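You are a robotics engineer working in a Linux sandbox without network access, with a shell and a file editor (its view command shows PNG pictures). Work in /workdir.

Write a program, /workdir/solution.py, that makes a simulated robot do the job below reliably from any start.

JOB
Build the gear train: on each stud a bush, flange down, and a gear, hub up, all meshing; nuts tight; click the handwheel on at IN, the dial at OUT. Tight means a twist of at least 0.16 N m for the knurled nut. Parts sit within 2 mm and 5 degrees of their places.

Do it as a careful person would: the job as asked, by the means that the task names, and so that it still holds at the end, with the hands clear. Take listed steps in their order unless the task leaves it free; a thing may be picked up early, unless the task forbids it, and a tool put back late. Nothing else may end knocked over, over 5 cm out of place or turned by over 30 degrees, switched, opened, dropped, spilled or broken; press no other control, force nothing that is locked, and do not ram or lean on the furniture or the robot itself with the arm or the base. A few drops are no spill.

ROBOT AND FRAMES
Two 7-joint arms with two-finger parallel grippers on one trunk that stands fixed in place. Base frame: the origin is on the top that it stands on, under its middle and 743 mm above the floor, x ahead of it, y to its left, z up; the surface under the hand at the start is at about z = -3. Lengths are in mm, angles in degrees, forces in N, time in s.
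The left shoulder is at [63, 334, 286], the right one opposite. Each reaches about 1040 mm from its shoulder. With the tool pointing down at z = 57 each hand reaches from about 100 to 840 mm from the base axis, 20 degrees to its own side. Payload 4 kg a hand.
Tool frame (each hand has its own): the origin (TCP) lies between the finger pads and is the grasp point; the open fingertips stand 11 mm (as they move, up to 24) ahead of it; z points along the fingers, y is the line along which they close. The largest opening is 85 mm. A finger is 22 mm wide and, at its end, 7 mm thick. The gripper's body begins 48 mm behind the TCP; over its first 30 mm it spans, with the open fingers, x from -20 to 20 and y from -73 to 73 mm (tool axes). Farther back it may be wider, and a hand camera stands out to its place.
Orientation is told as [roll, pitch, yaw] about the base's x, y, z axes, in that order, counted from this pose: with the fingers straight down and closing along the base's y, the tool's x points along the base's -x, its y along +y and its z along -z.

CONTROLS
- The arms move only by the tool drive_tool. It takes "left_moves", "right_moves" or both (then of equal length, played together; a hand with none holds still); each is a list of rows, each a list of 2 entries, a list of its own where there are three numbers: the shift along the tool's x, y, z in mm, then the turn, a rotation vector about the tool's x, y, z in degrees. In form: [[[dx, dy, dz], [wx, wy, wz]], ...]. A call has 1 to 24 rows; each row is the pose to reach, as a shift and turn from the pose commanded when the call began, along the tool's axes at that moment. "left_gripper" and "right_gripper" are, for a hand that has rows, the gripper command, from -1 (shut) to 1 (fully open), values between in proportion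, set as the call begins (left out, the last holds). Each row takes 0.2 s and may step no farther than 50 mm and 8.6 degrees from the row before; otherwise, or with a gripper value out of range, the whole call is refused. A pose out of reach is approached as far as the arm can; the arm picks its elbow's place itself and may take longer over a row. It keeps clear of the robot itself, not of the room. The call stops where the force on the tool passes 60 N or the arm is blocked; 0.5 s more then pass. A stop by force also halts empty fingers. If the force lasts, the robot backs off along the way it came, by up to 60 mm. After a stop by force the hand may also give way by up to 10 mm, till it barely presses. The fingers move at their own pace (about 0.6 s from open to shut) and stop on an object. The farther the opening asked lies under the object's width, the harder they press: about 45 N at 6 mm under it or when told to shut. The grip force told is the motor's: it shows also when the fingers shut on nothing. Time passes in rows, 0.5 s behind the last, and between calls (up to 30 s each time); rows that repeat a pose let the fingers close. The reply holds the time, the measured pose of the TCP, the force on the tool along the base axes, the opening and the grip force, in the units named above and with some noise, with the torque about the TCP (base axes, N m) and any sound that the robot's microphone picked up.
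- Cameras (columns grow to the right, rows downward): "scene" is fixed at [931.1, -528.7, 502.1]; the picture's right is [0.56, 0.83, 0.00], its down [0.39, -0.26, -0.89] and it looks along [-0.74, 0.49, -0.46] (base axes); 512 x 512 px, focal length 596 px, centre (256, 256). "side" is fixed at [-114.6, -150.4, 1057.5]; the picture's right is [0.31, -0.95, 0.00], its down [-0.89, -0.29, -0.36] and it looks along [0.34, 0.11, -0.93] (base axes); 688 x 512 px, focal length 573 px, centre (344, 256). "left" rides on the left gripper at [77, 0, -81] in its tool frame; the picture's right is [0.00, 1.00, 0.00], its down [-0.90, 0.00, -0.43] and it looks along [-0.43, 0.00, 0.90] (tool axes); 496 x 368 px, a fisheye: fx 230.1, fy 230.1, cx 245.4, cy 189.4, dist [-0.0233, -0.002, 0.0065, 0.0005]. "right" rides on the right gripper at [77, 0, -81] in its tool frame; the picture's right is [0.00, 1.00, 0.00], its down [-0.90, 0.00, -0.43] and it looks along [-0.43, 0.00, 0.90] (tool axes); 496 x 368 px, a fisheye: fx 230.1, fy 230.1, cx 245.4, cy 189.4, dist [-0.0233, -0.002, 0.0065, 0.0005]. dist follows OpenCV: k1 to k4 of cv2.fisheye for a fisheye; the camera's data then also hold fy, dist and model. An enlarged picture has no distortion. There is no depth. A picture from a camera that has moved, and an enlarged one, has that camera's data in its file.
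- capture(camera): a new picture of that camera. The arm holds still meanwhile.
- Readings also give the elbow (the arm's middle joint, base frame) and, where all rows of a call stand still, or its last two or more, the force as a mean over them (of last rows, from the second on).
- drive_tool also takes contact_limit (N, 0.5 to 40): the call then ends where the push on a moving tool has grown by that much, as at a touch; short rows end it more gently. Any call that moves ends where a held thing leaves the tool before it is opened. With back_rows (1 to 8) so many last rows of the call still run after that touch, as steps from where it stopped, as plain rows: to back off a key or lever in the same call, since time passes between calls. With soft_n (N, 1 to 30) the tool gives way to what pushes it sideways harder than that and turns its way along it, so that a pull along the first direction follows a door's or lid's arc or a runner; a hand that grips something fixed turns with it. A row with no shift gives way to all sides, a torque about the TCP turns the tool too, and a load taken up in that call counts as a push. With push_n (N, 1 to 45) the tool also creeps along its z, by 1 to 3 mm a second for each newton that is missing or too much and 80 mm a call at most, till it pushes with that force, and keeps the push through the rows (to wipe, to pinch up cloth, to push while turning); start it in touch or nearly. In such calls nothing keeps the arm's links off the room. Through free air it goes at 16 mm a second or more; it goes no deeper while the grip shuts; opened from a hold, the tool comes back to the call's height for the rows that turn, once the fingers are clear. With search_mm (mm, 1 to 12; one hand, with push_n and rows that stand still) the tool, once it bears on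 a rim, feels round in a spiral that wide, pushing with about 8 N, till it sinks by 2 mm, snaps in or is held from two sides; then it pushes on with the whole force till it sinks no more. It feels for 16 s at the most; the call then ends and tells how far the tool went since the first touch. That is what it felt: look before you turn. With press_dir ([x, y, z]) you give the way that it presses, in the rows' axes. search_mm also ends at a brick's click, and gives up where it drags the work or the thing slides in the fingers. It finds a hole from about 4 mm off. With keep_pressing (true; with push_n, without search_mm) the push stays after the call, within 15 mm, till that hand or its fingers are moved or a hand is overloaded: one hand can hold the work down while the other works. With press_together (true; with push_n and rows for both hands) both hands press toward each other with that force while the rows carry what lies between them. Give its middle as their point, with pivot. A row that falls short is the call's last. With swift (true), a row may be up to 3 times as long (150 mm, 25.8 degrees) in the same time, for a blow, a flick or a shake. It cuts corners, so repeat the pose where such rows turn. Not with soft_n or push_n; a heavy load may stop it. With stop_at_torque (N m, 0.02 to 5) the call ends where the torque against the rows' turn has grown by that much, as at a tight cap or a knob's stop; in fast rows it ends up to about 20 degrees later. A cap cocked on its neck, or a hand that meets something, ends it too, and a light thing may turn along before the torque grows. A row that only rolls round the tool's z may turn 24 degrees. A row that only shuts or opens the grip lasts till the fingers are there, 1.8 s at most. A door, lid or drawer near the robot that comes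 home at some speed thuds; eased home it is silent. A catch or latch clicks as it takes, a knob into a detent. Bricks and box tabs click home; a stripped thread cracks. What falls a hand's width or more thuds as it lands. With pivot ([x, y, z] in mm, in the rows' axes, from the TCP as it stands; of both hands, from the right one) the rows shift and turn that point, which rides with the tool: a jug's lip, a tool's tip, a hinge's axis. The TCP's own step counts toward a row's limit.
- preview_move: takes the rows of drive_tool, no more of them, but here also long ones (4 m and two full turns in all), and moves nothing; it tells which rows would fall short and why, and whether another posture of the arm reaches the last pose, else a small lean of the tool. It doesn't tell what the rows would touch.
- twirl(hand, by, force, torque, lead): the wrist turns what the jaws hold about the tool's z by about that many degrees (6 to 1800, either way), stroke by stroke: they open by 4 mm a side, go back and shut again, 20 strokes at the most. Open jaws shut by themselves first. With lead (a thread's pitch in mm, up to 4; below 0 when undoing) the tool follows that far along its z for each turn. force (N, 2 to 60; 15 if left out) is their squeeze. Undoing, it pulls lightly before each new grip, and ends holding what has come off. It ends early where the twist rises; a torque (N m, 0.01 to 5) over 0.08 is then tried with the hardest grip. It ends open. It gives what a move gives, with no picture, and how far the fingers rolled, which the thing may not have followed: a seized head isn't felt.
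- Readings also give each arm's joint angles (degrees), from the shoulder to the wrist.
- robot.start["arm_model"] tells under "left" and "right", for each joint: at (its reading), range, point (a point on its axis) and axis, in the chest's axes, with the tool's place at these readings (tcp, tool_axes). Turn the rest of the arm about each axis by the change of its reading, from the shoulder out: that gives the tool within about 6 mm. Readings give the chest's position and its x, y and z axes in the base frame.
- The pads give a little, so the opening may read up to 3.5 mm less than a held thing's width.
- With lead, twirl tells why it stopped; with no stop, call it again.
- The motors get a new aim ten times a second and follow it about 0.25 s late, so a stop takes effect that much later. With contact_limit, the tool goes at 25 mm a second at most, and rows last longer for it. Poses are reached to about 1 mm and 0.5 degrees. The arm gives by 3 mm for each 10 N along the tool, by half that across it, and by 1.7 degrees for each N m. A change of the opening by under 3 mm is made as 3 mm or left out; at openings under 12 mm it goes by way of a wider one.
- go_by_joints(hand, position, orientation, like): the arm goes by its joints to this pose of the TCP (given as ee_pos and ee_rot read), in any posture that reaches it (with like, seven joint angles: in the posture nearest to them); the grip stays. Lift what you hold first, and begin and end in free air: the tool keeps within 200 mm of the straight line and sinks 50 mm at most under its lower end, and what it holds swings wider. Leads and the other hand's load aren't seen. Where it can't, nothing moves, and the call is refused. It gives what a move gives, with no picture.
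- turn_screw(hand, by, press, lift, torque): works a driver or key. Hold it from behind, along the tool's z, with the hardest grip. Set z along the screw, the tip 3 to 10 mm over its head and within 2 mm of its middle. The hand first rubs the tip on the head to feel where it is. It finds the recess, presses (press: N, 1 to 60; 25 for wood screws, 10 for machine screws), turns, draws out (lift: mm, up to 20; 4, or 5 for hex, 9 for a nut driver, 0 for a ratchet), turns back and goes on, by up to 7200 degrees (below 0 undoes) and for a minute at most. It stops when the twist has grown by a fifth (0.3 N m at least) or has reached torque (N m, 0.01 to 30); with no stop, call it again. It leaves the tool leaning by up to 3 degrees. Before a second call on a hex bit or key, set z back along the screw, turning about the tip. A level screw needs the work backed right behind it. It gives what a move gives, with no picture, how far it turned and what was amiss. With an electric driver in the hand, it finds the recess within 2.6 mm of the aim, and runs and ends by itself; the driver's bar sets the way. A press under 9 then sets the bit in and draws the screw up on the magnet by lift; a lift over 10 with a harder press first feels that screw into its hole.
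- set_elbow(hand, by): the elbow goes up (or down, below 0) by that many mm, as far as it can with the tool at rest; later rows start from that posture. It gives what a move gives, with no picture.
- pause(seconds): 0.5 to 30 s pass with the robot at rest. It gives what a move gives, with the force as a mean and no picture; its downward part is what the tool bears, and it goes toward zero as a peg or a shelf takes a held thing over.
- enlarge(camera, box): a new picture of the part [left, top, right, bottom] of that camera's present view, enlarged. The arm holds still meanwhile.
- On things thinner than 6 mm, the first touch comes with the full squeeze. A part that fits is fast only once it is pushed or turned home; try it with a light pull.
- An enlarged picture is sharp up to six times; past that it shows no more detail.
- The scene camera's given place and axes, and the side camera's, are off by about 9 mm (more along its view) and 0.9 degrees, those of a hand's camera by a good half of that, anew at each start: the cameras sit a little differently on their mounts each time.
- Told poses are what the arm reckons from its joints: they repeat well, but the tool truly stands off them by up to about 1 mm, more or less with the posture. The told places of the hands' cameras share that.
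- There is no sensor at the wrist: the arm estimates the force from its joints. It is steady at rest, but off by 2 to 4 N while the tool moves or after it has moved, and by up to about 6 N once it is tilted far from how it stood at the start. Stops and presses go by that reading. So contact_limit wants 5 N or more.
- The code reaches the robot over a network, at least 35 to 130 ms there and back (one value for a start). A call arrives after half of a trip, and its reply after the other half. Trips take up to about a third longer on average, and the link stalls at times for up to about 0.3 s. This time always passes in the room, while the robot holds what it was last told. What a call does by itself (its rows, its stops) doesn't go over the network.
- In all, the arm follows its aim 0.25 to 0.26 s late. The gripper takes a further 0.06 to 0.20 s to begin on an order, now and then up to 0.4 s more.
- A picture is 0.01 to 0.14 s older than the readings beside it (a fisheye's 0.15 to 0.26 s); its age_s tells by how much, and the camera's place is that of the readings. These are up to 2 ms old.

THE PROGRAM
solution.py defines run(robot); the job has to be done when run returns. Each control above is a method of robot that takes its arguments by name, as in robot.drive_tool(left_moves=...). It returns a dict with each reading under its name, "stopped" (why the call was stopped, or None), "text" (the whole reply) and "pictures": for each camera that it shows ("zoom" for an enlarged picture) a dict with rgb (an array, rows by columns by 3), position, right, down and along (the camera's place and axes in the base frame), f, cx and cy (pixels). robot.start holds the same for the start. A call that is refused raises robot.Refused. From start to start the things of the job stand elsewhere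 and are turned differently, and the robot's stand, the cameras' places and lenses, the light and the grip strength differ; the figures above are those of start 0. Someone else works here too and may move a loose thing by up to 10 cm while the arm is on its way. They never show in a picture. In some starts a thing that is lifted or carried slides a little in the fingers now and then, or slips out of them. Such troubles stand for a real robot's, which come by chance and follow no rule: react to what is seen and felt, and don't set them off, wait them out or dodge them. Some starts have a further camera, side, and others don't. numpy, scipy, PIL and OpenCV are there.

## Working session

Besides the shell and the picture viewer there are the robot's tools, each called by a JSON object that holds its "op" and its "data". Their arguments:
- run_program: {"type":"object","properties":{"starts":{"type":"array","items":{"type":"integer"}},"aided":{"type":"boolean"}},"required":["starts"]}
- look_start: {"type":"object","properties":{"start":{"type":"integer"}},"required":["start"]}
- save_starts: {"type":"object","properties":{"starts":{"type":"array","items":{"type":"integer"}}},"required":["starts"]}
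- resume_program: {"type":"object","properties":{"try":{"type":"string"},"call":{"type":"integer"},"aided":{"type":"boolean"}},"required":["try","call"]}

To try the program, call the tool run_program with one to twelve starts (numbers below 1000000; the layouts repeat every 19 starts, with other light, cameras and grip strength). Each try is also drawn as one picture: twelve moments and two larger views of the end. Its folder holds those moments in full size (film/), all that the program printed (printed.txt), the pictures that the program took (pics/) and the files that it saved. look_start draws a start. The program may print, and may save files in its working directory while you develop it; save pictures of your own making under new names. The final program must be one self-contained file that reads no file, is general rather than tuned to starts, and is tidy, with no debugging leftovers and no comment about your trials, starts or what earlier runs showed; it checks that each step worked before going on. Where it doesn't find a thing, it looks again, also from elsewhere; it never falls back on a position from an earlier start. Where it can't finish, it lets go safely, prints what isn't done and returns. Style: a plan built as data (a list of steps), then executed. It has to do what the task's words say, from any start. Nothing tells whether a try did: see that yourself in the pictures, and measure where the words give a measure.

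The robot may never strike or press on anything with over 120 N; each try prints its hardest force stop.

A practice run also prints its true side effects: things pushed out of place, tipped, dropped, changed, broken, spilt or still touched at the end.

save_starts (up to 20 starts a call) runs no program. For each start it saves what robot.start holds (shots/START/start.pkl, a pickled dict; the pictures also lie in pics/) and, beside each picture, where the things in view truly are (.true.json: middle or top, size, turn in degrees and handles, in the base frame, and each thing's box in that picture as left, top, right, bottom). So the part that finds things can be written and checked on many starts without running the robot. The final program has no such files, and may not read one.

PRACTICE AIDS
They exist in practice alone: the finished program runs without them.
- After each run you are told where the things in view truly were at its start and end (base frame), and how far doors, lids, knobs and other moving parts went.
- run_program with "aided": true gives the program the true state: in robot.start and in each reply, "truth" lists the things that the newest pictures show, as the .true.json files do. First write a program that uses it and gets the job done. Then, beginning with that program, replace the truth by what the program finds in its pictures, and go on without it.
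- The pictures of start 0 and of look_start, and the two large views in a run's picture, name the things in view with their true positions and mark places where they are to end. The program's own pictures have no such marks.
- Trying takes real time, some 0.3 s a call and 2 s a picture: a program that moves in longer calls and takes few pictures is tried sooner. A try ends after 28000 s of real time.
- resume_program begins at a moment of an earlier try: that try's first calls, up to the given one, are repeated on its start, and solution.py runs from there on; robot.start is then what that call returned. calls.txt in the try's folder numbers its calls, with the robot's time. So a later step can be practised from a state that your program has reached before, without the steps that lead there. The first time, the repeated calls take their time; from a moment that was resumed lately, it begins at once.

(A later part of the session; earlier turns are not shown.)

{"op": "run_program", "data": {"starts": [103,19,106], "aided": true}}

```text
start 103: the program ran to its end; ended at 1806 s after 577 calls; force stops 0; side effects: none; picture: runs/031_start103/film.png
truly, at the start (base frame, mm): gear bush middle [1.0, 164.0, 10.0], turned 176.0 degrees; smallest train gear middle [381.0, 198.0, 8.0], turned -72.0 degrees; gear bush middle [-183.0, -57.0, 10.0], turned 67.0 degrees; large train gear middle [459.0, -216.0, 8.0], turned -90.0 degrees; gear bush middle [273.0, -108.0, 10.0], turned 48.0 degrees; small train gear middle [-63.0, 267.0, 8.0], turned 157.0 degrees; gear bush middle [524.0, 50.0, 10.0], turned -167.0 degrees; largest train gear middle [18.0, -149.0, 8.0], turned -69.0 degrees; gear bush middle [443.0, 186.0, 10.0], turned -20.0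 degrees; medium train gear middle [449.0, 65.0, 8.0], turned 92.0 degrees; knurled nut middle [116.0, 212.0, 6.0], turned 82.0 degrees; knurled nut middle [409.0, -98.0, 6.0], turned 60.0 degrees; knurled nut middle [396.0, -223.0, 6.0], turned 100.0 degrees; handwheel middle [208.0, 263.0, 19.0], turned -57.0 degrees; dial middle [261.0, 169.0, 8.0], turned 17.0 degrees
truly, at the end (base frame, mm): gear bush middle [1.0, 164.0, 10.0], turned 176.0 degrees; smallest train gear middle [381.0, 198.0, 8.0], turned -72.0 degrees; gear bush middle [-183.0, -57.0, 10.0], turned 67.0 degrees; large train gear middle [459.0, -216.0, 8.0], turned -90.0 degrees; gear bush middle [273.0, -108.0, 10.0], turned 48.0 degrees; small train gear middle [-63.0, 267.0, 8.0], turned 157.0 degrees; gear bush middle [524.0, 50.0, 10.0], turned -167.0 degrees; largest train gear middle [18.0, -149.0, 8.0], turned -69.0 degrees; gear bush middle [443.0, 186.0, 10.0], turned -20.0 degrees; medium train gear middle [449.0, 65.0, 8.0], turned 92.0 degrees; knurled nut middle [116.0, 212.0, 6.0], turned 82.0 degrees; knurled nut middle [409.0, -98.0, 6.0], turned 60.0 degrees; knurled nut middle [396.0, -223.0, 6.0], turned 100.0 degrees; handwheel middle [208.0, 263.0, 19.0], turned -57.0 degrees; dial middle [261.0, 169.0, 8.0], turned 17.0 degrees
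The gear train is built.

start 19: the program ran to its end; ended at 1665 s after 497 calls; force stops 0; side effects: none; picture: runs/031_start19/film.png
truly, at the start (base frame, mm): gear bush middle [152.0, 267.0, 6.0], turned 147.0 degrees; smallest train gear middle [453.0, 83.0, 4.0], turned 63.0 degrees; gear bush middle [223.0, 150.0, 6.0], turned 73.0 degrees; large train gear middle [211.0, -224.0, 4.0], turned -168.0 degrees; gear bush middle [390.0, -198.0, 6.0], turned -125.0 degrees; small train gear middle [301.0, 241.0, 4.0], turned -14.0 degrees; gear bush middle [490.0, -99.0, 6.0], turned -126.0 degrees; largest train gear middle [119.0, 156.0, 4.0], turned -126.0 degrees; gear bush middle [567.0, -91.0, 6.0], turned 100.0 degrees; medium train gear middle [466.0, -364.0, 4.0], turned -121.0 degrees; knurled nut middle [55.0, -73.0, 1.0], turned -68.0 degrees; knurled nut middle [464.0, -213.0, 1.0], turned 24.0 degrees; knurled nut middle [513.0, -287.0, 1.0], turned 156.0 degrees; handwheel middle [-101.0, 2.0, 15.0], turned 149.0 degrees; dial middle [421.0, 3.0, 3.0], turned 88.0 degrees
truly, at the end (base frame, mm): gear bush middle [152.0, 267.0, 6.0], turned 147.0 degrees; smallest train gear middle [453.0, 83.0, 4.0], turned 63.0 degrees; gear bush middle [223.0, 150.0, 6.0], turned 73.0 degrees; large train gear middle [211.0, -224.0, 4.0], turned -168.0 degrees; gear bush middle [390.0, -198.0, 6.0], turned -125.0 degrees; small train gear middle [301.0, 241.0, 4.0], turned -14.0 degrees; gear bush middle [490.0, -99.0, 6.0], turned -126.0 degrees; largest train gear middle [119.0, 156.0, 4.0], turned -126.0 degrees; gear bush middle [567.0, -91.0, 6.0], turned 100.0 degrees; medium train gear middle [466.0, -364.0,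 4.0], turned -121.0 degrees; knurled nut middle [55.0, -73.0, 1.0], turned -68.0 degrees; knurled nut middle [464.0, -213.0, 1.0], turned 24.0 degrees; knurled nut middle [513.0, -287.0, 1.0], turned 156.0 degrees; handwheel middle [-101.0, 2.0, 15.0], turned 149.0 degrees; dial middle [421.0, 3.0, 3.0], turned 88.0 degrees
The gear train is built.

start 106: the program crashed; ended at 1501 s after 343 calls; force stops 0; side effects: none; picture: runs/031_start106/film.png
truly, at the start (base frame, mm): gear bush middle [224.0, -59.0, 3.0], turned -66.0 degrees; smallest train gear middle [546.0, -139.0, 1.0], turned -15.0 degrees; gear bush middle [227.0, 184.0, 3.0], turned -107.0 degrees; large train gear middle [446.0, -190.0, 1.0], turned -127.0 degrees; gear bush middle [371.0, 120.0, 3.0], turned -35.0 degrees; small train gear middle [105.0, -16.0, 1.0], turned 109.0 degrees; gear bush middle [642.0, -208.0, 3.0], turned 97.0 degrees; largest train gear middle [43.0, -112.0, 1.0], turned 112.0 degrees; gear bush middle [395.0, -88.0, 3.0], turned 13.0 degrees; medium train gear middle [588.0, 292.0, 1.0], turned -116.0 degrees; knurled nut middle [88.0, 81.0, -2.0], turned 170.0 degrees; knurled nut middle [518.0, 143.0, -2.0], turned 175.0 degrees; knurled nut middle [571.0, 99.0, -2.0], turned -146.0 degrees; handwheel middle [94.0, 180.0, 12.0], turned -85.0 degrees; dial middle [629.0, 107.0, 0.0], turned 166.0 degrees
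truly, at the end (base frame, mm): gear bush middle [224.0, -59.0, 3.0], turned -66.0 degrees; smallest train gear middle [546.0, -139.0, 1.0], turned -15.0 degrees; gear bush middle [227.0, 184.0, 3.0], turned -107.0 degrees; large train gear middle [446.0, -190.0, 1.0], turned -127.0 degrees; gear bush middle [371.0, 120.0, 3.0], turned -35.0 degrees; small train gear middle [105.0, -16.0, 1.0], turned 109.0 degrees; gear bush middle [642.0, -208.0, 3.0], turned 97.0 degrees; largest train gear middle [43.0, -112.0, 1.0], turned 112.0 degrees; gear bush middle [395.0, -88.0, 3.0], turned 13.0 degrees; medium train gear middle [588.0, 292.0, 1.0], turned -116.0 degrees; knurled nut middle [88.0, 81.0, -2.0], turned 170.0 degrees; knurled nut middle [518.0, 143.0, -2.0], turned 175.0 degrees; knurled nut middle [571.0, 99.0, -2.0], turned -146.0 degrees; handwheel middle [94.0, 180.0, 12.0], turned -85.0 degrees; dial middle [629.0, 107.0, 0.0], turned 166.0 degrees
cap
```

```bash
cd /workdir && python t14.py 'runs/031*' | sed -n '/droop/,/j2/p;/^\[/,$p' | head -30; grep -hv -E "STRAY|=====|calib" runs/031*/log.txt | sed -E 's/\.([] ])/\1/g; s/ +/ /g' | cut -c1-200 | uniq -f2 -c
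```

```text
droop
    0 20 694 [ 3. 10. 21. 30.] 0
    20 50 251 [ 5. 16. 28. 59.] 1
    50 80 140 [ 6. 18. 78. 96.] 6
    80 110 80 [  6.  20. 111. 259.] 2
    110 140 35 [  9.  42. 471. 568.] 5
    140 180 45 [  8.  81. 324. 401.] 8
    180 250 13 [  4.  23. 140. 156.] 1
j2
[[  33.2   75.6  175.9   55.4    4.7   -1.   106.1  264.   186.   103. ]
 [  87.7   60.6   65.7   33.5 -101.7    0.6   67.4   97.4  195.   103. ]
 [  88.    79.3  142.1   53.4 -102.3   -0.2   73.   121.3  272.   103. ]
 [  30.1    3.8    0.5    2.   218.1   -0.7   65.   275.   296.   103. ]
 [  54.6   55.4   72.4   38.4  -49.7   -0.1   55.1  232.6  323.   103. ]
 [  36.2   78.6  102.4   42.9 -160.5   -0.5   34.4  276.2  443.   103. ]
 [  25.9   75.2  147.2   50.2  -41.3   -1.    24.1   63.4  564.   103. ]
 [  31.    44.3   60.8   32.    95.6   -0.9   64.6  109.7   67.   106. ]
 [  32.2   45.4   61.    32.4   93.8   -0.9   37.3  136.7   68.   106. ]
 [  59.1   29.6   30.3   22.7  163.9    0.1   60.7  191.8  133.   106. ]
 [  28.8   48.8   90.4   39.2  145.1   -1.    61.7  156.6  136.   106. ]
 [  32.1   78.6  100.7   40.2 -162.6    0.1   57.7  143.8  139.   106. ]
 [  71.7   67.7  104.    49.   -71.9   -0.   103.9   41.9  191.   106. ]
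 [  25.4   26.2   28.4   24.5  233.    -1.    57.1   97.2  202.   106. ]
 [  39.6   69.8   75.3   39.7 -156.8    0.8   53.7  108.5  287.   106. ]
 [  34.7   45.    20.6   37.1  -34.4   -0.2  126.1  403.3  333.   106. ]
 [  41.    74.1  164.1   51.7   77.3   -1.    45.   220.3   67.    19. ]
 [  35.2   74.8  154.8   50.2    6.5   -1.   115.4  368.3  101.    19. ]
 [  26.5   20.7   15.4   14.9  189.2   -0.6   76.1  251.1  102.    19. ]
 [  26.1   28.8   20.4   22.2   64.1    0.7   40.7   71.2  279.    19. ]
 [  29.4   26.2   21.7   19.3  124.7   -1.    70.5   65.5  313.    19. ]
      1 [75 106s] no path right [158.1 -41.2 91.4 97.5 40.9 86 165 ] [-94.39 -67.52 125.38 46.58 56.03 77.84 -53.54]
      1 [115 250s] no path right [109 49.1 -75.8 109.5 37.9 107.2 159.8] [-113.54 -41.29 142.29 99.14 -115.48 -75.93 42.59]
      1 [164 420s] no path left [ -0.2 49.7 -0.6 45.6 0.5 84.3 -18 ] [-149.4 -41.32 93.16 110.44 53.49 73.52 83.98]
      1 [182 480s] REFUSED go_by_joints left [ 5 2 -19 34 17 73 -143] [ 122 26 -72 143 -146 -42 129] [ 2 -45 -49 22 36 61 -131] 
      1 [183 480s] REFUSED go_by_joints left [ 5 2 -19 34 17 73 -143] [ 122 26 -72 143 -146 -42 129] [ 11 10 -7 48 48 48 -136] 
      1 [201 577s] no path left [ 63.7 59.3 56.8 58.4 131.5 -68.1 7.5] [165 25 0 90 0 65 7.5]
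      1 [201 577s] no path left [ 63.7 59.3 56.8 58.4 131.5 -68.1 7.5] [150 25 0 90 0 65 7.5]
      1 [253 775s] no path left [ 37.3 65.9 -56 18.3 -116.6 -103.3 -89.9] [-49.63 -70.57 -96.26 70.28 -26.93 81.96 -80.14]
      1 [254 778s] no path left [ 37.3 65.9 -56 18.3 -116.6 -103.3 -89.9] [133.71 70.25 84.27 73.41 153.32 -81.72 99.35]
      1 [265 810s] no path left [-49.7 -71.1 -95.4 70 152.3 -82.5 100.4] [-166.97 -66.98 99.76 31.31 -105.29 -83.3 166.8 ]
      1 [266 813s] no path left [-49.7 -71.1 -95.4 70 152.3 -82.5 100.4] [ 43.16 65 80.58 31.27 -76.39 85.87 19.71]
      1 [293 885s] no path left [145 45.8 -71.5 95.5 48.5 92.3 8.4] [ 101.64 49.58 33.04 86.64 27.09 65.85 -118.81]
      1 [305 926s] no path left [-144.9 -73.2 125.9 20.9 63.3 98.1 72.8] [165 25 0 45 0 110 72.8]
      1 [305 926s] no path left [-144.9 -73.2 125.9 20.9 63.3 98.1 72.8] [165 25 0 90 0 65 72.8]
      1 [305 926s] no path left [-144.9 -73.2 125.9 20.9 63.3 98.1 72.8] [150 25 0 45 0 110 72.8]
      1 [305 926s] no path left [-144.9 -73.2 125.9 20.9 63.3 98.1 72.8] [150 25 0 90 0 65 72.8]
      1 [326 1004s] no path left [163.2 25.3 -3.9 44.6 1.8 110.2 71.5] [ -87.15 -58.4 122.34 46.82 52.37 107.38 -157.93]
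      1 [331 1030s] no path left [ 133.7 63.2 79 46.6 -46.9 107.8 -111.2] [ 13.11 60.77 26.08 11.88 169.26 -108.24 93.02]
      1 [336 1046s] REFUSED go_by_joints left [158 -1 5 114 34 111 28] [-75 25 -0 90 0 65 141] [141 6 35 140 114 112 123] 
      1 [376 1199s] no path left [162.2 25.3 -4.2 89.6 2.1 65.3 6.3] [ 0 50 0 45 0 85 6.3]
      1 [382 1217s] no path right [ 14.9 46.5 -34.4 65.2 19.8 75.3 91.4] [ -94.55 -60.38 123.97 38.46 -136.73 -90.56 -144.6 ]
      1 [387 1234s] no path right [ 14 51.7 58.9 60.2 -54.4 90 -77.6] [ 143.66 40.54 0.01 88.91 -170.07 -66.32 25.75]
      1 [409 1299s] no path right [-25.5 -70.6 -95.8 40.9 121.5 -94.6 -65.6] [-156.24 -76.05 127.34 34.95 -148.17 -37.98 -153.23]
      1 [417 1325s] no path right [ -40.1 -57.3 -120.3 76.4 -64 71.7 -94.1] [-148.07 -42.35 -95.12 119.79 -62.41 79.43 137.38]
      1 [423 1338s] REFUSED go_by_joints right [155 0 -10 44 0 110 3] [ 51 -7 -97 94 -77 89 -34] [ 106 15 -78 105 -100 109 -16] 
      1 [479 1514s] REFUSED go_by_joints left [-156 -27 -7 41 25 95 -46] [-126 0 -6 90 -0 90 -98] [-142 -42 -29 28 22 78 -4] 
      1 [481 1517s] REFUSED go_by_joints left [-156 -27 -7 41 25 95 -46] [-88 25 3 90 -1 65 -97] [-139 -47 17 76 -26 10 -138] 
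      1 [531 1655s] no path right [-104.3 -72.2 97.7 48.6 -120.6 -82.3 -138.3] [ 117.08 -51.14 52.77 131.13 -111.44 -80.88 99.03]
      1 [573 1787s] no path left [ 127.5 47.1 -113.2 108 -131.2 -96.3 67.5] [ -48.64 -49.74 107.63 106.12 -125.28 -111.05 2.8 ]
      1 [577 1806s] real time 1115.8
      1 [63 72s] no path left [-110.9 -37.8 -136.3 95.8 -29.7 58.7 134.4] [150 0 0 45 0 110 134.4]
      1 [63 72s] no path left [-110.9 -37.8 -136.3 95.8 -29.7 58.7 134.4] [165 0 0 120 0 60 134.4]
      1 [63 72s] no path left [-110.9 -37.8 -136.3 95.8 -29.7 58.7 134.4] [165 0 0 90 0 90 134.4]
      1 [63 72s] no path left [-110.9 -37.8 -136.3 95.8 -29.7 58.7 134.4] [165 0 0 45 0 110 134.4]
      1 [69 103s] no path left [-110.9 -37.8 -136.3 95.8 -29.7 58.7 134.4] [165 0 0 120 0 60 134.4]
      1 [69 103s] no path left [-110.9 -37.8 -136.3 95.8 -29.7 58.7 134.4] [165 0 0 90 0 90 134.4]
      1 [69 103s] no path left [-110.9 -37.8 -136.3 95.8 -29.7 58.7 134.4] [165 0 0 45 0 110 134.4]
      1 [69 103s] no path left [-110.9 -37.8 -136.3 95.8 -29.7 58.7 134.4] [150 0 0 45 0 110 134.4]
      1 [74 135s] no path left [-110.9 -37.9 -136.3 95.8 -29.8 58.7 134.4] [ 45.29 55.16 -62.7 69.56 -137.65 -81.76 -83.14]
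      1 [74 135s] no path left [-110.9 -37.9 -136.3 95.8 -29.8 58.7 134.4] [ 37.86 69.65 79.98 35.65 145.07 -96.63 99.41]
      1 [81 173s] no path left [-104 -61.9 88.4 76.6 -109.4 -94.7 110.4] [ 11.32 69.62 78.16 22 -82.87 113.29 -53.05]
      1 [90 214s] no path left [ -94.5 -65 -152.7 56.2 -1.7 110.3 -150.3] [ 165 0 0 45 0 110 -150.3]
      1 [90 214s] no path left [ -94.5 -65 -152.7 56.2 -1.7 110.3 -150.3] [ 150 0 0 45 0 110 -150.3]
      1 [90 214s] no path left [ -94.5 -65 -152.7 56.2 -1.7 110.3 -150.3] [ 15 50 0 45 0 85 -150.3]
      1 [90 214s] no path left [ -94.5 -65 -152.7 56.2 -1.7 110.3 -150.3] [ 15 25 0 45 0 110 -150.3]
      1 [90 214s] no path left [ -94.5 -65 -152.7 56.2 -1.7 110.3 -150.3] [ 165 0 0 45 0 110 -150.3]
      1 [90 214s] no path left [ -94.5 -65 -152.7 56.2 -1.7 110.3 -150.3] [ 15 50 0 45 0 85 -150.3]
      1 [90 214s] no path left [ -94.5 -65 -152.7 56.2 -1.7 110.3 -150.3] [ 150 0 0 45 0 110 -150.3]
      1 [90 214s] no path left [ -94.5 -65 -152.7 56.2 -1.7 110.3 -150.3] [ 15 25 0 45 0 110 -150.3]
      1 [90 214s] no path right [-152.6 -0.3 12.3 45.3 0 110 147.2] [158.57 59.29 95.79 88.5 -68.96 103.56 128.39]
      1 [90 214s] no path left [ -94.5 -65 -152.7 56.2 -1.7 110.3 -150.3] [ 165 0 0 45 0 110 -150.3]
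      1 [90 214s] no path left [ -94.5 -65 -152.7 56.2 -1.7 110.3 -150.3] [ 165 0 0 90 0 90 -150.3]
      1 [90 214s] no path left [ -94.5 -65 -152.7 56.2 -1.7 110.3 -150.3] [ 150 0 0 45 0 110 -150.3]
      1 [90 214s] no path left [ -94.5 -65 -152.7 56.2 -1.7 110.3 -150.3] [ 15 50 0 45 0 85 -150.3]
      1 [90 214s] no path right [-152.6 -0.3 12.3 45.3 0 110 147.2] [ -8.71 -26.6 -124.75 103.67 -26.91 62.13 76.83]
      1 [90 214s] no path left [ -94.5 -65 -152.7 56.2 -1.7 110.3 -150.3] [ 165 0 0 45 0 110 -150.3]
      1 [90 214s] no path left [ -94.5 -65 -152.7 56.2 -1.7 110.3 -150.3] [ 165 0 0 90 0 90 -150.3]
      1 [90 214s] no path left [ -94.5 -65 -152.7 56.2 -1.7 110.3 -150.3] [ 15 50 0 45 0 85 -150.3]
      1 [90 214s] no path left [ -94.5 -65 -152.7 56.2 -1.7 110.3 -150.3] [ 150 0 0 45 0 110 -150.3]
      1 [90 214s] no path right [-152.6 -0.3 12.3 45.3 0 110 147.2] [ 2.57 -41.4 -97.25 103.37 -45.02 75.42 94.61]
      1 [90 214s] no path left [ -94.5 -65 -152.7 56.2 -1.7 110.3 -150.3] [ 15 50 0 45 0 85 -150.3]
      1 [90 214s] no path left [ -94.5 -65 -152.7 56.2 -1.7 110.3 -150.3] [ 165 0 0 45 0 110 -150.3]
      1 [90 214s] no path left [ -94.5 -65 -152.7 56.2 -1.7 110.3 -150.3] [ 15 25 0 45 0 110 -150.3]
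      1 [90 214s] no path left [ -94.5 -65 -152.7 56.2 -1.7 110.3 -150.3] [ 15 25 0 90 0 65 -150.3]
      1 [90 214s] no path right [-152.6 -0.3 12.3 45.3 0 110 147.2] [ -87.09 -26.27 124.57 106.27 -156.35 -58.49 -154.61]
      1 [90 214s] no path left [ -94.5 -65 -152.7 56.2 -1.7 110.3 -150.3] [ 165 0 0 45 0 110 -150.3]
      1 [90 214s] no path left [ -94.5 -65 -152.7 56.2 -1.7 110.3 -150.3] [ 15 50 0 45 0 85 -150.3]
      1 [90 214s] no path left [ -94.5 -65 -152.7 56.2 -1.7 110.3 -150.3] [ 165 0 0 90 0 90 -150.3]
      1 [90 214s] no path left [ -94.5 -65 -152.7 56.2 -1.7 110.3 -150.3] [ 165 0 0 120 0 60 -150.3]
      1 [90 214s] no path right [-152.6 -0.3 12.3 45.3 0 110 147.2] [ 2.55 -41.45 -97.29 103.28 134.94 -75.45 -85.46]
      1 [90 214s] no path left [ -94.5 -65 -152.7 56.2 -1.7 110.3 -150.3] [ 15 50 0 45 0 85 -150.3]
      1 [90 214s] no path left [ -94.5 -65 -152.7 56.2 -1.7 110.3 -150.3] [ 165 0 0 45 0 110 -150.3]
      1 [90 214s] no path left [ -94.5 -65 -152.7 56.2 -1.7 110.3 -150.3] [ 15 25 0 45 0 110 -150.3]
      1 [90 214s] no path left [ -94.5 -65 -152.7 56.2 -1.7 110.3 -150.3] [ 150 0 0 45 0 110 -150.3]
      1 [90 214s] no path right [-152.6 -0.3 12.3 45.3 0 110 147.2] [ -27.83 -45.75 -107.35 85.38 -54.56 87.11 120.3 ]
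      1 [90 214s] no path left [ -94.5 -65 -152.7 56.2 -1.7 110.3 -150.3] [ 165 0 0 45 0 110 -150.3]
      1 [90 214s] no path left [ -94.5 -65 -152.7 56.2 -1.7 110.3 -150.3] [ 15 50 0 45 0 85 -150.3]
      1 [90 214s] no path left [ -94.5 -65 -152.7 56.2 -1.7 110.3 -150.3] [ 165 0 0 90 0 90 -150.3]
      1 [90 214s] no path left [ -94.5 -65 -152.7 56.2 -1.7 110.3 -150.3] [ 165 0 0 120 0 60 -150.3]
      1 [90 214s] T no clear way to x
      1 [90 214s] no path left [ -94.5 -65 -152.7 56.2 -1.7 110.3 -150.3] [ 150 0 0 45 0 110 -150.3]
      1 [90 214s] no path left [ -94.5 -65 -152.7 56.2 -1.7 110.3 -150.3] [ 150 0 0 90 0 90 -150.3]
      1 [90 214s] no path left [ -94.5 -65 -152.7 56.2 -1.7 110.3 -150.3] [ 150 0 0 120 0 60 -150.3]
      1 [90 214s] no path left [ -94.5 -65 -152.7 56.2 -1.7 110.3 -150.3] [ 165 0 0 45 0 110 -150.3]
      1 [90 214s] no path left [ -94.5 -65 -152.7 56.2 -1.7 110.3 -150.3] [ 135 25 0 90 0 65 -150.3]
      1 [90 214s] no path left [ -94.5 -65 -152.7 56.2 -1.7 110.3 -150.3] [ 150 0 0 45 0 110 -150.3]
      1 [90 214s] no path left [ -94.5 -65 -152.7 56.2 -1.7 110.3 -150.3] [ 150 0 0 90 0 90 -150.3]
      1 [90 214s] no path left [ -94.5 -65 -152.7 56.2 -1.7 110.3 -150.3] [ 150 0 0 120 0 60 -150.3]
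      1 [90 214s] no path left [ -94.5 -65 -152.7 56.2 -1.7 110.3 -150.3] [ 135 25 0 90 0 65 -150.3]
      1 [90 214s] no path left [ -94.5 -65 -152.7 56.2 -1.7 110.3 -150.3] [ 150 0 0 45 0 110 -150.3]
      1 [90 214s] no path left [ -94.5 -65 -152.7 56.2 -1.7 110.3 -150.3] [ 150 0 0 90 0 90 -150.3]
      1 [90 214s] no path left [ -94.5 -65 -152.7 56.2 -1.7 110.3 -150.3] [ 150 0 0 120 0 60 -150.3]
      1 [90 214s] no path left [ -94.5 -65 -152.7 56.2 -1.7 110.3 -150.3] [ 135 25 0 90 0 65 -150.3]
      1 [90 214s] no path left [ -94.5 -65 -152.7 56.2 -1.7 110.3 -150.3] [ 150 0 0 45 0 110 -150.3]
      1 [90 214s] no path left [ -94.5 -65 -152.7 56.2 -1.7 110.3 -150.3] [ 150 0 0 90 0 90 -150.3]
      1 [90 214s] no path left [ -94.5 -65 -152.7 56.2 -1.7 110.3 -150.3] [ 150 0 0 120 0 60 -150.3]
      1 [90 214s] no path left [ -94.5 -65 -152.7 56.2 -1.7 110.3 -150.3] [ 165 0 0 45 0 110 -150.3]
      1 [90 214s] no path left [ -94.5 -65 -152.7 56.2 -1.7 110.3 -150.3] [ 165 0 0 90 0 90 -150.3]
      1 [90 214s] no path left [ -94.5 -65 -152.7 56.2 -1.7 110.3 -150.3] [ 165 0 0 120 0 60 -150.3]
      2 [90 214s] no path left [ -94.5 -65 -152.7 56.2 -1.7 110.3 -150.3] [ 150 0 0 45 0 110 -150.3]
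      1 [90 214s] no path left [ -94.5 -65 -152.7 56.2 -1.7 110.3 -150.3] [ 150 0 0 90 0 90 -150.3]
      1 [90 214s] no path left [ -94.5 -65 -152.7 56.2 -1.7 110.3 -150.3] [ 150 0 0 120 0 60 -150.3]
      1 [90 214s] no path left [ -94.5 -65 -152.7 56.2 -1.7 110.3 -150.3] [ 165 0 0 45 0 110 -150.3]
      1 [90 214s] no path left [ -94.5 -65 -152.7 56.2 -1.7 110.3 -150.3] [ 135 25 0 90 0 65 -150.3]
      1 [90 214s] no path left [ -94.5 -65 -152.7 56.2 -1.7 110.3 -150.3] [ 150 0 0 45 0 110 -150.3]
      1 [90 214s] no path left [ -94.5 -65 -152.7 56.2 -1.7 110.3 -150.3] [ 150 0 0 90 0 90 -150.3]
      1 [90 214s] no path left [ -94.5 -65 -152.7 56.2 -1.7 110.3 -150.3] [ 150 0 0 120 0 60 -150.3]
      1 [90 214s] no path left [ -94.5 -65 -152.7 56.2 -1.7 110.3 -150.3] [ 135 25 0 90 0 65 -150.3]
      1 [90 214s] no path left [ -94.5 -65 -152.7 56.2 -1.7 110.3 -150.3] [ 150 0 0 45 0 110 -150.3]
      1 [90 214s] no path left [ -94.5 -65 -152.7 56.2 -1.7 110.3 -150.3] [ 150 0 0 90 0 90 -150.3]
      1 [90 214s] no path left [ -94.5 -65 -152.7 56.2 -1.7 110.3 -150.3] [ 150 0 0 120 0 60 -150.3]
      1 [90 214s] T no clear way to x
      1 [96 256s] no path left [-131.5 -71.2 -98.9 59.3 -79 101.4 -47.2] [ 52.49 47.71 -69.23 74.6 -132.32 -88.43 54.4 ]
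      1 [96 256s] no path left [-131.5 -71.2 -98.9 59.3 -79 101.4 -47.2] [ 35.66 29.28 51.97 142.8 -36.07 57.65 -163.96]
      1 [97 261s] no path left [-131.5 -71.2 -98.9 59.3 -79 101.5 -47.2] [ 52.48 47.74 -69.21 74.51 47.69 88.47 -125.53]
      1 [100 276s] no path left [-102.3 -46.4 -101.8 90.8 135.8 -63.3 -5.5] [150 0 0 120 0 60 -5.5]
      1 [100 276s] no path left [-102.3 -46.4 -101.8 90.8 135.8 -63.3 -5.5] [150 0 0 45 0 110 -5.5]
      1 [100 276s] no path left [-102.3 -46.4 -101.8 90.8 135.8 -63.3 -5.5] [165 0 0 120 0 60 -5.5]
      1 [100 276s] no path left [-102.3 -46.4 -101.8 90.8 135.8 -63.3 -5.5] [150 0 0 90 0 90 -5.5]
      1 [100 276s] no path right [-134.4 -0.2 0.7 45.3 -0.1 109.7 147.1] [-145.11 -77.48 99.06 126.84 27.78 66.99 92.04]
      1 [100 276s] no path left [-102.3 -46.4 -101.8 90.8 135.8 -63.3 -5.5] [15 50 0 45 0 85 -5.5]
      1 [100 276s] no path left [-102.3 -46.4 -101.8 90.8 135.8 -63.3 -5.5] [15 25 0 90 0 65 -5.5]
      1 [100 276s] no path left [-102.3 -46.4 -101.8 90.8 135.8 -63.3 -5.5] [165 0 0 120 0 60 -5.5]
      1 [100 276s] no path left [-102.3 -46.4 -101.8 90.8 135.8 -63.3 -5.5] [150 0 0 120 0 60 -5.5]
      1 [100 276s] no path right [-134.4 -0.2 0.7 45.3 -0.1 109.7 147.1] [-145.08 -77.43 98.99 126.88 -152.29 -66.94 -88.01]
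      1 [100 276s] no path left [-102.3 -46.4 -101.8 90.8 135.8 -63.3 -5.5] [15 50 0 45 0 85 -5.5]
< truncated lines 157-293 >
...146.3 -76.1 -169.4] [ 165 0 0 120 0 60 -169.4]
      1 [210 864s] T no clear way to x
      1 [210 864s] no path left [-118.7 -51.8 146.4 78.1 -146.3 -76.1 -169.4] [ 150 0 0 120 0 60 -169.4]
      1 [210 864s] no path left [-118.7 -51.8 146.4 78.1 -146.3 -76.1 -169.4] [ 150 0 0 90 0 90 -169.4]
      1 [210 864s] no path left [-118.7 -51.8 146.4 78.1 -146.3 -76.1 -169.4] [ 150 0 0 45 0 110 -169.4]
      1 [210 864s] no path left [-118.7 -51.8 146.4 78.1 -146.3 -76.1 -169.4] [ 165 0 0 120 0 60 -169.4]
      1 [214 905s] no path left [-118.7 -51.8 146.4 78 -146.3 -76.1 -169.4] [ 150 0 0 120 0 60 -169.4]
      1 [214 905s] no path left [-118.7 -51.8 146.4 78 -146.3 -76.1 -169.4] [ 150 0 0 90 0 90 -169.4]
      1 [214 905s] no path left [-118.7 -51.8 146.4 78 -146.3 -76.1 -169.4] [ 150 0 0 45 0 110 -169.4]
      1 [214 905s] no path left [-118.7 -51.8 146.4 78 -146.3 -76.1 -169.4] [ 165 0 0 120 0 60 -169.4]
      1 [214 905s] no path left [-118.7 -51.8 146.4 78 -146.3 -76.1 -169.4] [ 150 0 0 120 0 60 -169.4]
      1 [214 905s] no path left [-118.7 -51.8 146.4 78 -146.3 -76.1 -169.4] [ 165 0 0 120 0 60 -169.4]
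      1 [214 905s] no path left [-118.7 -51.8 146.4 78 -146.3 -76.1 -169.4] [ 150 0 0 90 0 90 -169.4]
      1 [214 905s] no path left [-118.7 -51.8 146.4 78 -146.3 -76.1 -169.4] [ 165 0 0 90 0 90 -169.4]
      1 [214 905s] no path right [-28.9 -49.5 -62.1 109.4 -46.1 93.4 46.8] [ -74.41 38.4 -90.1 101.85 -159.51 -74.95 -105.8 ]
      1 [214 905s] no path left [-118.7 -51.8 146.4 78 -146.3 -76.1 -169.4] [ 150 0 0 120 0 60 -169.4]
      1 [214 905s] no path left [-118.7 -51.8 146.4 78 -146.3 -76.1 -169.4] [ 150 0 0 90 0 90 -169.4]
      1 [214 905s] no path left [-118.7 -51.8 146.4 78 -146.3 -76.1 -169.4] [ 165 0 0 120 0 60 -169.4]
      1 [214 905s] no path left [-118.7 -51.8 146.4 78 -146.3 -76.1 -169.4] [ 150 0 0 45 0 110 -169.4]
      1 [219 949s] no path left [-118.7 -51.8 146.4 78 -146.3 -76.1 -169.4] [ 135 25 0 90 0 65 -169.4]
      1 [219 949s] no path left [-118.7 -51.8 146.4 78 -146.3 -76.1 -169.4] [ 165 0 0 120 0 60 -169.4]
      1 [219 949s] no path left [-118.7 -51.8 146.4 78 -146.3 -76.1 -169.4] [ 150 0 0 120 0 60 -169.4]
      1 [219 949s] no path left [-118.7 -51.8 146.4 78 -146.3 -76.1 -169.4] [ 165 0 0 90 0 90 -169.4]
      1 [227 977s] no path left [-118.7 -51.8 146.3 78 -146.3 -76.1 -169.4] [ 99.5 38.8 39.1 91.63 146.67 -64 -47.93]
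      1 [233 1001s] no path left [-145.6 -67.2 91.3 92.5 61.5 83.7 56.1] [ 116.87 40.91 -93.2 137.8 67.3 88.03 -154.58]
      1 [233 1001s] no path left [-145.6 -67.2 91.3 92.5 61.5 83.7 56.1] [ -68.14 -40.54 82.95 141.06 -113.17 -87.58 25.59]
      1 [240 1043s] no path left [-145 -56.4 145.4 70.8 -1.4 73.7 115.9] [150 0 0 45 0 110 115.9]
      1 [240 1043s] no path left [-145 -56.4 145.4 70.8 -1.4 73.7 115.9] [165 0 0 90 0 90 115.9]
      1 [240 1043s] no path left [-145 -56.4 145.4 70.8 -1.4 73.7 115.9] [165 0 0 45 0 110 115.9]
      1 [240 1043s] no path left [-145 -56.4 145.4 70.8 -1.4 73.7 115.9] [165 0 0 120 0 60 115.9]
      1 [240 1043s] no path left [-145 -56.4 145.4 70.8 -1.4 73.7 115.9] [150 0 0 90 0 90 115.9]
      1 [240 1043s] no path left [-145 -56.4 145.4 70.8 -1.4 73.7 115.9] [150 0 0 45 0 110 115.9]
      1 [240 1043s] no path left [-145 -56.4 145.4 70.8 -1.4 73.7 115.9] [150 0 0 120 0 60 115.9]
      1 [240 1043s] no path left [-145 -56.4 145.4 70.8 -1.4 73.7 115.9] [165 0 0 90 0 90 115.9]
      1 [240 1043s] no path left [-145 -56.4 145.4 70.8 -1.4 73.7 115.9] [150 0 0 45 0 110 115.9]
      1 [240 1043s] no path left [-145 -56.4 145.4 70.8 -1.4 73.7 115.9] [165 0 0 90 0 90 115.9]
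      1 [240 1043s] no path left [-145 -56.4 145.4 70.8 -1.4 73.7 115.9] [165 0 0 45 0 110 115.9]
      1 [240 1043s] no path left [-145 -56.4 145.4 70.8 -1.4 73.7 115.9] [165 0 0 120 0 60 115.9]
      1 [240 1043s] no path left [-145 -56.4 145.4 70.8 -1.4 73.7 115.9] [150 0 0 90 0 90 115.9]
      1 [240 1043s] no path left [-145 -56.4 145.4 70.8 -1.4 73.7 115.9] [150 0 0 45 0 110 115.9]
      1 [240 1043s] no path left [-145 -56.4 145.4 70.8 -1.4 73.7 115.9] [150 0 0 120 0 60 115.9]
      1 [240 1043s] no path left [-145 -56.4 145.4 70.8 -1.4 73.7 115.9] [165 0 0 90 0 90 115.9]
      1 [240 1043s] no path left [-145 -56.4 145.4 70.8 -1.4 73.7 115.9] [150 0 0 90 0 90 115.9]
      1 [240 1043s] no path left [-145 -56.4 145.4 70.8 -1.4 73.7 115.9] [150 0 0 45 0 110 115.9]
      1 [240 1043s] no path left [-145 -56.4 145.4 70.8 -1.4 73.7 115.9] [150 0 0 120 0 60 115.9]
      1 [240 1043s] no path left [-145 -56.4 145.4 70.8 -1.4 73.7 115.9] [165 0 0 90 0 90 115.9]
      1 [240 1043s] no path left [-145 -56.4 145.4 70.8 -1.4 73.7 115.9] [150 0 0 120 0 60 115.9]
      1 [240 1043s] no path left [-145 -56.4 145.4 70.8 -1.4 73.7 115.9] [165 0 0 120 0 60 115.9]
      1 [240 1043s] no path left [-145 -56.4 145.4 70.8 -1.4 73.7 115.9] [165 0 0 45 0 110 115.9]
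      1 [240 1043s] no path left [-145 -56.4 145.4 70.8 -1.4 73.7 115.9] [165 0 0 90 0 90 115.9]
      1 [240 1043s] no path left [-145 -56.4 145.4 70.8 -1.4 73.7 115.9] [150 0 0 90 0 90 115.9]
      1 [240 1043s] no path left [-145 -56.4 145.4 70.8 -1.4 73.7 115.9] [150 0 0 45 0 110 115.9]
      1 [240 1043s] no path left [-145 -56.4 145.4 70.8 -1.4 73.7 115.9] [150 0 0 120 0 60 115.9]
      1 [240 1043s] no path left [-145 -56.4 145.4 70.8 -1.4 73.7 115.9] [165 0 0 90 0 90 115.9]
      1 [240 1043s] no path left [-145 -56.4 145.4 70.8 -1.4 73.7 115.9] [150 0 0 90 0 90 115.9]
      1 [240 1043s] no path left [-145 -56.4 145.4 70.8 -1.4 73.7 115.9] [150 0 0 45 0 110 115.9]
      1 [240 1043s] no path left [-145 -56.4 145.4 70.8 -1.4 73.7 115.9] [150 0 0 120 0 60 115.9]
      1 [240 1043s] no path left [-145 -56.4 145.4 70.8 -1.4 73.7 115.9] [165 0 0 90 0 90 115.9]
      1 [240 1043s] T no clear way to x
      1 [240 1043s] no path left [-145 -56.4 145.4 70.8 -1.4 73.7 115.9] [150 0 0 90 0 90 115.9]
      1 [240 1043s] no path left [-145 -56.4 145.4 70.8 -1.4 73.7 115.9] [150 0 0 45 0 110 115.9]
      1 [240 1043s] no path left [-145 -56.4 145.4 70.8 -1.4 73.7 115.9] [150 0 0 120 0 60 115.9]
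      1 [240 1043s] no path left [-145 -56.4 145.4 70.8 -1.4 73.7 115.9] [165 0 0 90 0 90 115.9]
      1 [255 1117s] no path left [-145 -56.5 145.3 70.8 -1.3 73.7 115.9] [ 31.88 40.6 -0.19 88.45 -64.3 11.06 73.49]
      1 [256 1121s] no path left [-145.1 -56.5 145.3 70.8 -1.3 73.7 115.9] [ -3.52 71.81 -84.8 86.83 105.37 50.44 -49.51]
      1 [278 1198s] no path left [-13.7 -25 -0.6 45.1 1.4 109.9 72.2] [-135.37 -68.07 98.18 44.14 84.63 94.1 -67.99]
      1 [283 1211s] REFUSED go_by_joints left [-46 -26 0 65 -86 52 95] [-105 50 -1 45 1 85 -23] [-112 -46 -90 30 -77 -64 71] 
      1 [283 1211s] no path left [-45.7 -26 0 64.8 -85.5 51.6 95.2] [ 65.36 52.9 -0.01 42.53 -167.43 -73.2 131.3 ]
      1 [283 1211s] no path left [-45.7 -26 0 64.8 -85.5 51.6 95.2] [102.76 49.8 118.1 109.51 -49.88 99.09 105.31]
      1 [283 1211s] no path left [-45.7 -26 0 64.8 -85.5 51.6 95.2] [ 85.95 66.05 82.4 44.24 -61.62 86.34 -21.42]
      1 [292 1248s] REFUSED go_by_joints left [-122 -56 2 89 -54 -90 48] [-60 50 -0 45 1 85 -24] [-113 -59 -72 104 -34 -92 41] 
      1 [293 1250s] no path left [-121.8 -56.5 2.4 89.2 -53.5 -89.7 47.4] [ -31.25 -34.79 -137.57 87.05 -28.82 68.15 96.18]
      1 [293 1250s] no path left [-121.8 -56.5 2.4 89.2 -53.5 -89.7 47.4] [ 35.8 37.55 41.13 107.57 -69.21 50.14 107.73]
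      1 [295 1255s] REFUSED go_by_joints left [-124 -56 -9 88 -55 -74 49] [-60 50 -0 45 1 85 -24] [-145 -51 -72 56 -77 -59 97] 
      1 [295 1255s] no path left [-123.6 -55.5 -9.3 88.3 -55.3 -74.1 49.3] [ 50.18 50.87 70.04 107.96 97.54 -72.13 -66.47]
      1 [295 1255s] no path left [-123.6 -55.5 -9.3 88.3 -55.3 -74.1 49.3] [152.03 33.64 42.68 89.09 151.59 -67.01 -86.19]
      1 [295 1255s] no path left [-123.6 -55.5 -9.3 88.3 -55.3 -74.1 49.3] [165.13 45.6 72.98 89.55 131.95 -79.57 -70.17]
      1 [295 1255s] no path left [-123.6 -55.5 -9.3 88.3 -55.3 -74.1 49.3] [ 29.81 60.63 28.86 71.01 -84.89 72.27 120.04]
      1 [295 1255s] T no clear way to x
      1 [301 1279s] no path left [-123.5 -55.6 -9.2 88.4 -55.2 -74 49.3] [ 17.16 47.1 -35.56 107.82 -52.98 -5.32 88.87]
      1 [301 1279s] no path left [-123.5 -55.6 -9.2 88.4 -55.2 -74 49.3] [ 40.45 40.72 -0.03 108.65 76.5 -18.56 -51.99]
      1 [302 1279s] REFUSED go_by_joints left [-124 -56 -9 88 -55 -74 49] [-46 25 -1 90 0 65 98] [-122 -53 -43 93 -22 -66 21] 
      1 [303 1279s] REFUSED go_by_joints left [-124 -56 -9 88 -55 -74 49] [-46 25 -1 90 0 65 98] [-121 -59 -41 87 -72 -36 67] 
      1 [306 1295s] no path left [-103.2 -59.6 -114.6 107.3 -107.8 65.5 107.3] [165 0 0 120 0 60 107.3]
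      1 [306 1295s] no path left [-103.2 -59.6 -114.6 107.3 -107.8 65.5 107.3] [165 0 0 90 0 90 107.3]
      1 [306 1295s] no path left [-103.2 -59.6 -114.6 107.3 -107.8 65.5 107.3] [165 0 0 45 0 110 107.3]
      1 [306 1295s] no path left [-103.2 -59.6 -114.6 107.3 -107.8 65.5 107.3] [150 0 0 120 0 60 107.3]
      1 [308 1314s] no path left [-103.2 -59.6 -114.5 107.2 -107.8 65.5 107.2] [150 0 0 120 0 60 107.2]
      1 [308 1314s] no path left [-103.2 -59.6 -114.5 107.2 -107.8 65.5 107.2] [150 0 0 90 0 90 107.2]
      1 [308 1314s] no path left [-103.2 -59.6 -114.5 107.2 -107.8 65.5 107.2] [150 0 0 45 0 110 107.2]
      1 [308 1314s] no path left [-103.2 -59.6 -114.5 107.2 -107.8 65.5 107.2] [165 0 0 120 0 60 107.2]
      1 [308 1314s] no path right [ 55.5 45.3 1.2 69.9 55.8 44.7 -86 ] [ 155.92 28.72 -57.13 142.27 -144.45 -77.03 -10.72]
      1 [308 1314s] no path left [-103.2 -59.6 -114.5 107.2 -107.8 65.5 107.2] [150 0 0 120 0 60 107.2]
      1 [308 1314s] no path left [-103.2 -59.6 -114.5 107.2 -107.8 65.5 107.2] [150 0 0 90 0 90 107.2]
      1 [308 1314s] no path left [-103.2 -59.6 -114.5 107.2 -107.8 65.5 107.2] [165 0 0 120 0 60 107.2]
      1 [308 1314s] no path left [-103.2 -59.6 -114.5 107.2 -107.8 65.5 107.2] [165 0 0 90 0 90 107.2]
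      1 [308 1314s] no path right [ 55.5 45.3 1.2 69.9 55.8 44.7 -86 ] [155.82 28.73 -57.09 142.21 35.66 77.08 169.36]
      1 [308 1314s] T no clear way to x
      1 [309 1336s] no path left [-103.2 -59.6 -114.5 107.2 -107.8 65.5 107.2] [ 43.14 57.93 27.23 23.33 152.98 -98.81 60.29]
      1 [309 1336s] no path left [-103.2 -59.6 -114.5 107.2 -107.8 65.5 107.2] [ 50.05 64 79.64 24.3 106.17 -107.87 67.48]
      1 [320 1388s] no path left [-165.2 -59.8 73.5 133.4 -108.7 -69.2 126.4] [150 0 0 120 0 60 126.4]
      1 [320 1388s] no path left [-165.2 -59.8 73.5 133.4 -108.7 -69.2 126.4] [165 0 0 120 0 60 126.4]
      1 [320 1388s] no path left [-165.2 -59.8 73.5 133.4 -108.7 -69.2 126.4] [150 0 0 90 0 90 126.4]
      1 [320 1388s] no path left [-165.2 -59.8 73.5 133.4 -108.7 -69.2 126.4] [165 0 0 90 0 90 126.4]
      1 [320 1388s] no path left [-165.2 -59.8 73.5 133.4 -108.7 -69.2 126.4] [150 0 0 120 0 60 126.4]
      1 [320 1388s] no path left [-165.2 -59.8 73.5 133.4 -108.7 -69.2 126.4] [165 0 0 120 0 60 126.4]
      1 [320 1388s] no path left [-165.2 -59.8 73.5 133.4 -108.7 -69.2 126.4] [150 0 0 90 0 90 126.4]
      1 [320 1388s] no path left [-165.2 -59.8 73.5 133.4 -108.7 -69.2 126.4] [165 0 0 90 0 90 126.4]
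      1 [320 1388s] no path left [-165.2 -59.8 73.5 133.4 -108.7 -69.2 126.4] [165 0 0 45 0 110 126.4]
      1 [320 1388s] no path left [-165.2 -59.8 73.5 133.4 -108.7 -69.2 126.4] [165 0 0 120 0 60 126.4]
      1 [331 1445s] no path left [-13.6 -24.9 -0.7 45 1.5 109.9 125.4] [165 0 0 45 0 110 125.4]
      1 [331 1445s] no path left [-13.6 -24.9 -0.7 45 1.5 109.9 125.4] [ 15 50 0 45 0 85 125.4]
      1 [331 1445s] no path left [-13.6 -24.9 -0.7 45 1.5 109.9 125.4] [ 15 25 0 45 0 110 125.4]
      1 [331 1445s] no path left [-13.6 -24.9 -0.7 45 1.5 109.9 125.4] [ 15 25 0 90 0 65 125.4]
      1 [334 1472s] no path right [-28.5 -45.1 -40.6 105.6 86.1 103.3 -58 ] [-109.16 -45.59 106.93 84.17 42.81 70.78 4.03]
      1 [343 1501s] no path left [-13.7 -24.8 -0.6 44.8 1.4 110.1 124.6] [ 19.88 20.33 -132.7 141.75 -138.92 -42.57 115.65]
      1 [344 1501s] real time 1505.1
      1 [60 74s] T no clear way to x
      1 [93 203s] no path left [ 71 44.5 75.4 99.8 -17.8 88.5 -121.8] [-161.88 -67.05 124.15 66.36 69.76 41.7 -29.58]
      1 [153 437s] no path left [ 67.7 9.1 -2.8 142.4 124.1 -62.8 -31.4] [-105 0 0 120 0 60 -31.4]
      1 [167 483s] REFUSED go_by_joints right [147 0 -18 45 0 110 -32] [ 73 66 -45 93 -101 30 -75] [ 12 79 -54 120 -63 76 -40] 
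      1 [171 494s] no path left [147.4 0.2 -17.7 45.1 0.1 109.5 -31.6] [ -84.15 -26.39 123.46 114.15 -152.9 -55.33 -7.08]
      1 [174 511s] no path left [ 99.7 28.8 -56.8 111.6 -150.9 -56.8 -11.4] [-112.9 24.18 0.1 132.79 28.36 61.53 -163.88]
      1 [182 537s] no path left [-145.1 31.7 -43.4 131.7 -141.4 -73.6 -4.2] [ 61 53.17 -65.55 79.73 53.82 87.66 -152.45]
      1 [207 625s] REFUSED go_by_joints right [ 31 50 2 45 -2 85 -149] [130 -10 81 77 -80 81 -1] [158 -37 -10 85 -98 -67 19] 
      1 [253 788s] no path left [134.8 61.6 -56.2 72.1 61.6 83.8 40 ] [-129.14 -55.85 149.98 95.31 111.69 58.4 -131.77]
      1 [267 846s] no path left [ -95.3 -70.5 98.6 74.4 51 80.8 -109 ] [ 128.11 -19.69 -100.16 111.95 172.58 -78.87 43.81]
      1 [267 846s] no path left [ -95.3 -70.5 98.6 74.4 51 80.8 -109 ] [ 128.1 -19.63 -100.09 111.96 -7.34 78.87 -136.13]
      1 [267 846s] no path left [ -95.3 -70.5 98.6 74.4 51 80.8 -109 ] [ 15.53 64.73 -57.98 80.38 72.56 9.27 -17.13]
      1 [267 846s] no path left [ -95.3 -70.5 98.6 74.4 51 80.8 -109 ] [-172.03 37.94 -95.51 111.96 -149.48 -92.47 -27.2 ]
      1 [267 846s] no path left [ -95.3 -70.5 98.6 74.4 51 80.8 -109 ] [ 2.66 -37.64 80.54 115.05 29.97 92.3 153.31]
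      1 [291 941s] no path left [ 66.5 66.5 -84.1 90.4 65.7 83.7 51.4] [150 50 0 45 0 85 51.4]
      1 [380 1241s] no path left [ 43.6 60.6 -84.9 54.5 -117.4 -102.8 91.3] [-120 0 0 120 0 60 91.3]
      1 [380 1241s] no path left [ 43.6 60.6 -84.9 54.5 -117.4 -102.8 91.3] [-135 0 0 120 0 60 91.3]
      1 [380 1241s] no path left [ 43.6 60.6 -84.9 54.5 -117.4 -102.8 91.3] [-150 0 0 120 0 60 91.3]
      1 [408 1336s] REFUSED go_by_joints left [-58 -29 -3 58 15 -81 13] [-90 50 2 45 -1 85 79] [-27 -4 -28 79 2 -67 32] 
      1 [429 1408s] no path left [-105.2 -0.1 -0.1 120.1 0 59.8 -105.3] [ 30.32 47.66 -34.64 90.48 -77.8 -18.48 94.69]
      1 [434 1423s] no path left [-105.2 -0.1 -0.1 120.1 0 59.8 -105.3] [ 84.77 56.52 63.19 92.84 -107.31 41.28 78.44]
      1 [482 1611s] no path left [-98.4 -0.1 6.6 120 0.1 60.2 -66.3] [ -42.67 -66.3 -95.05 60.44 103.83 -111.91 146.98]
      1 [482 1611s] no path left [-98.4 -0.1 6.6 120 0.1 60.2 -66.3] [ 31.28 78.74 -77.63 38.71 55.13 103.33 122.39]
      1 [483 1616s] no path left [-98.4 -0.1 6.6 120 0.1 60.2 -66.3] [136.47 55.35 61.04 63.49 -57.04 97.46 -38.89]
      1 [484 1618s] no path left [-98.4 -0.1 6.6 120 0.1 60.2 -66.3] [ 140.76 65.87 85.62 63.6 104.25 -111.36 146.83]
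      1 [484 1618s] no path left [-98.4 -0.1 6.6 120 0.1 60.2 -66.3] [ 65.13 76.42 78.49 41.82 103.24 -113.97 -11.63]
      1 [497 1665s] real time 1029.84
```

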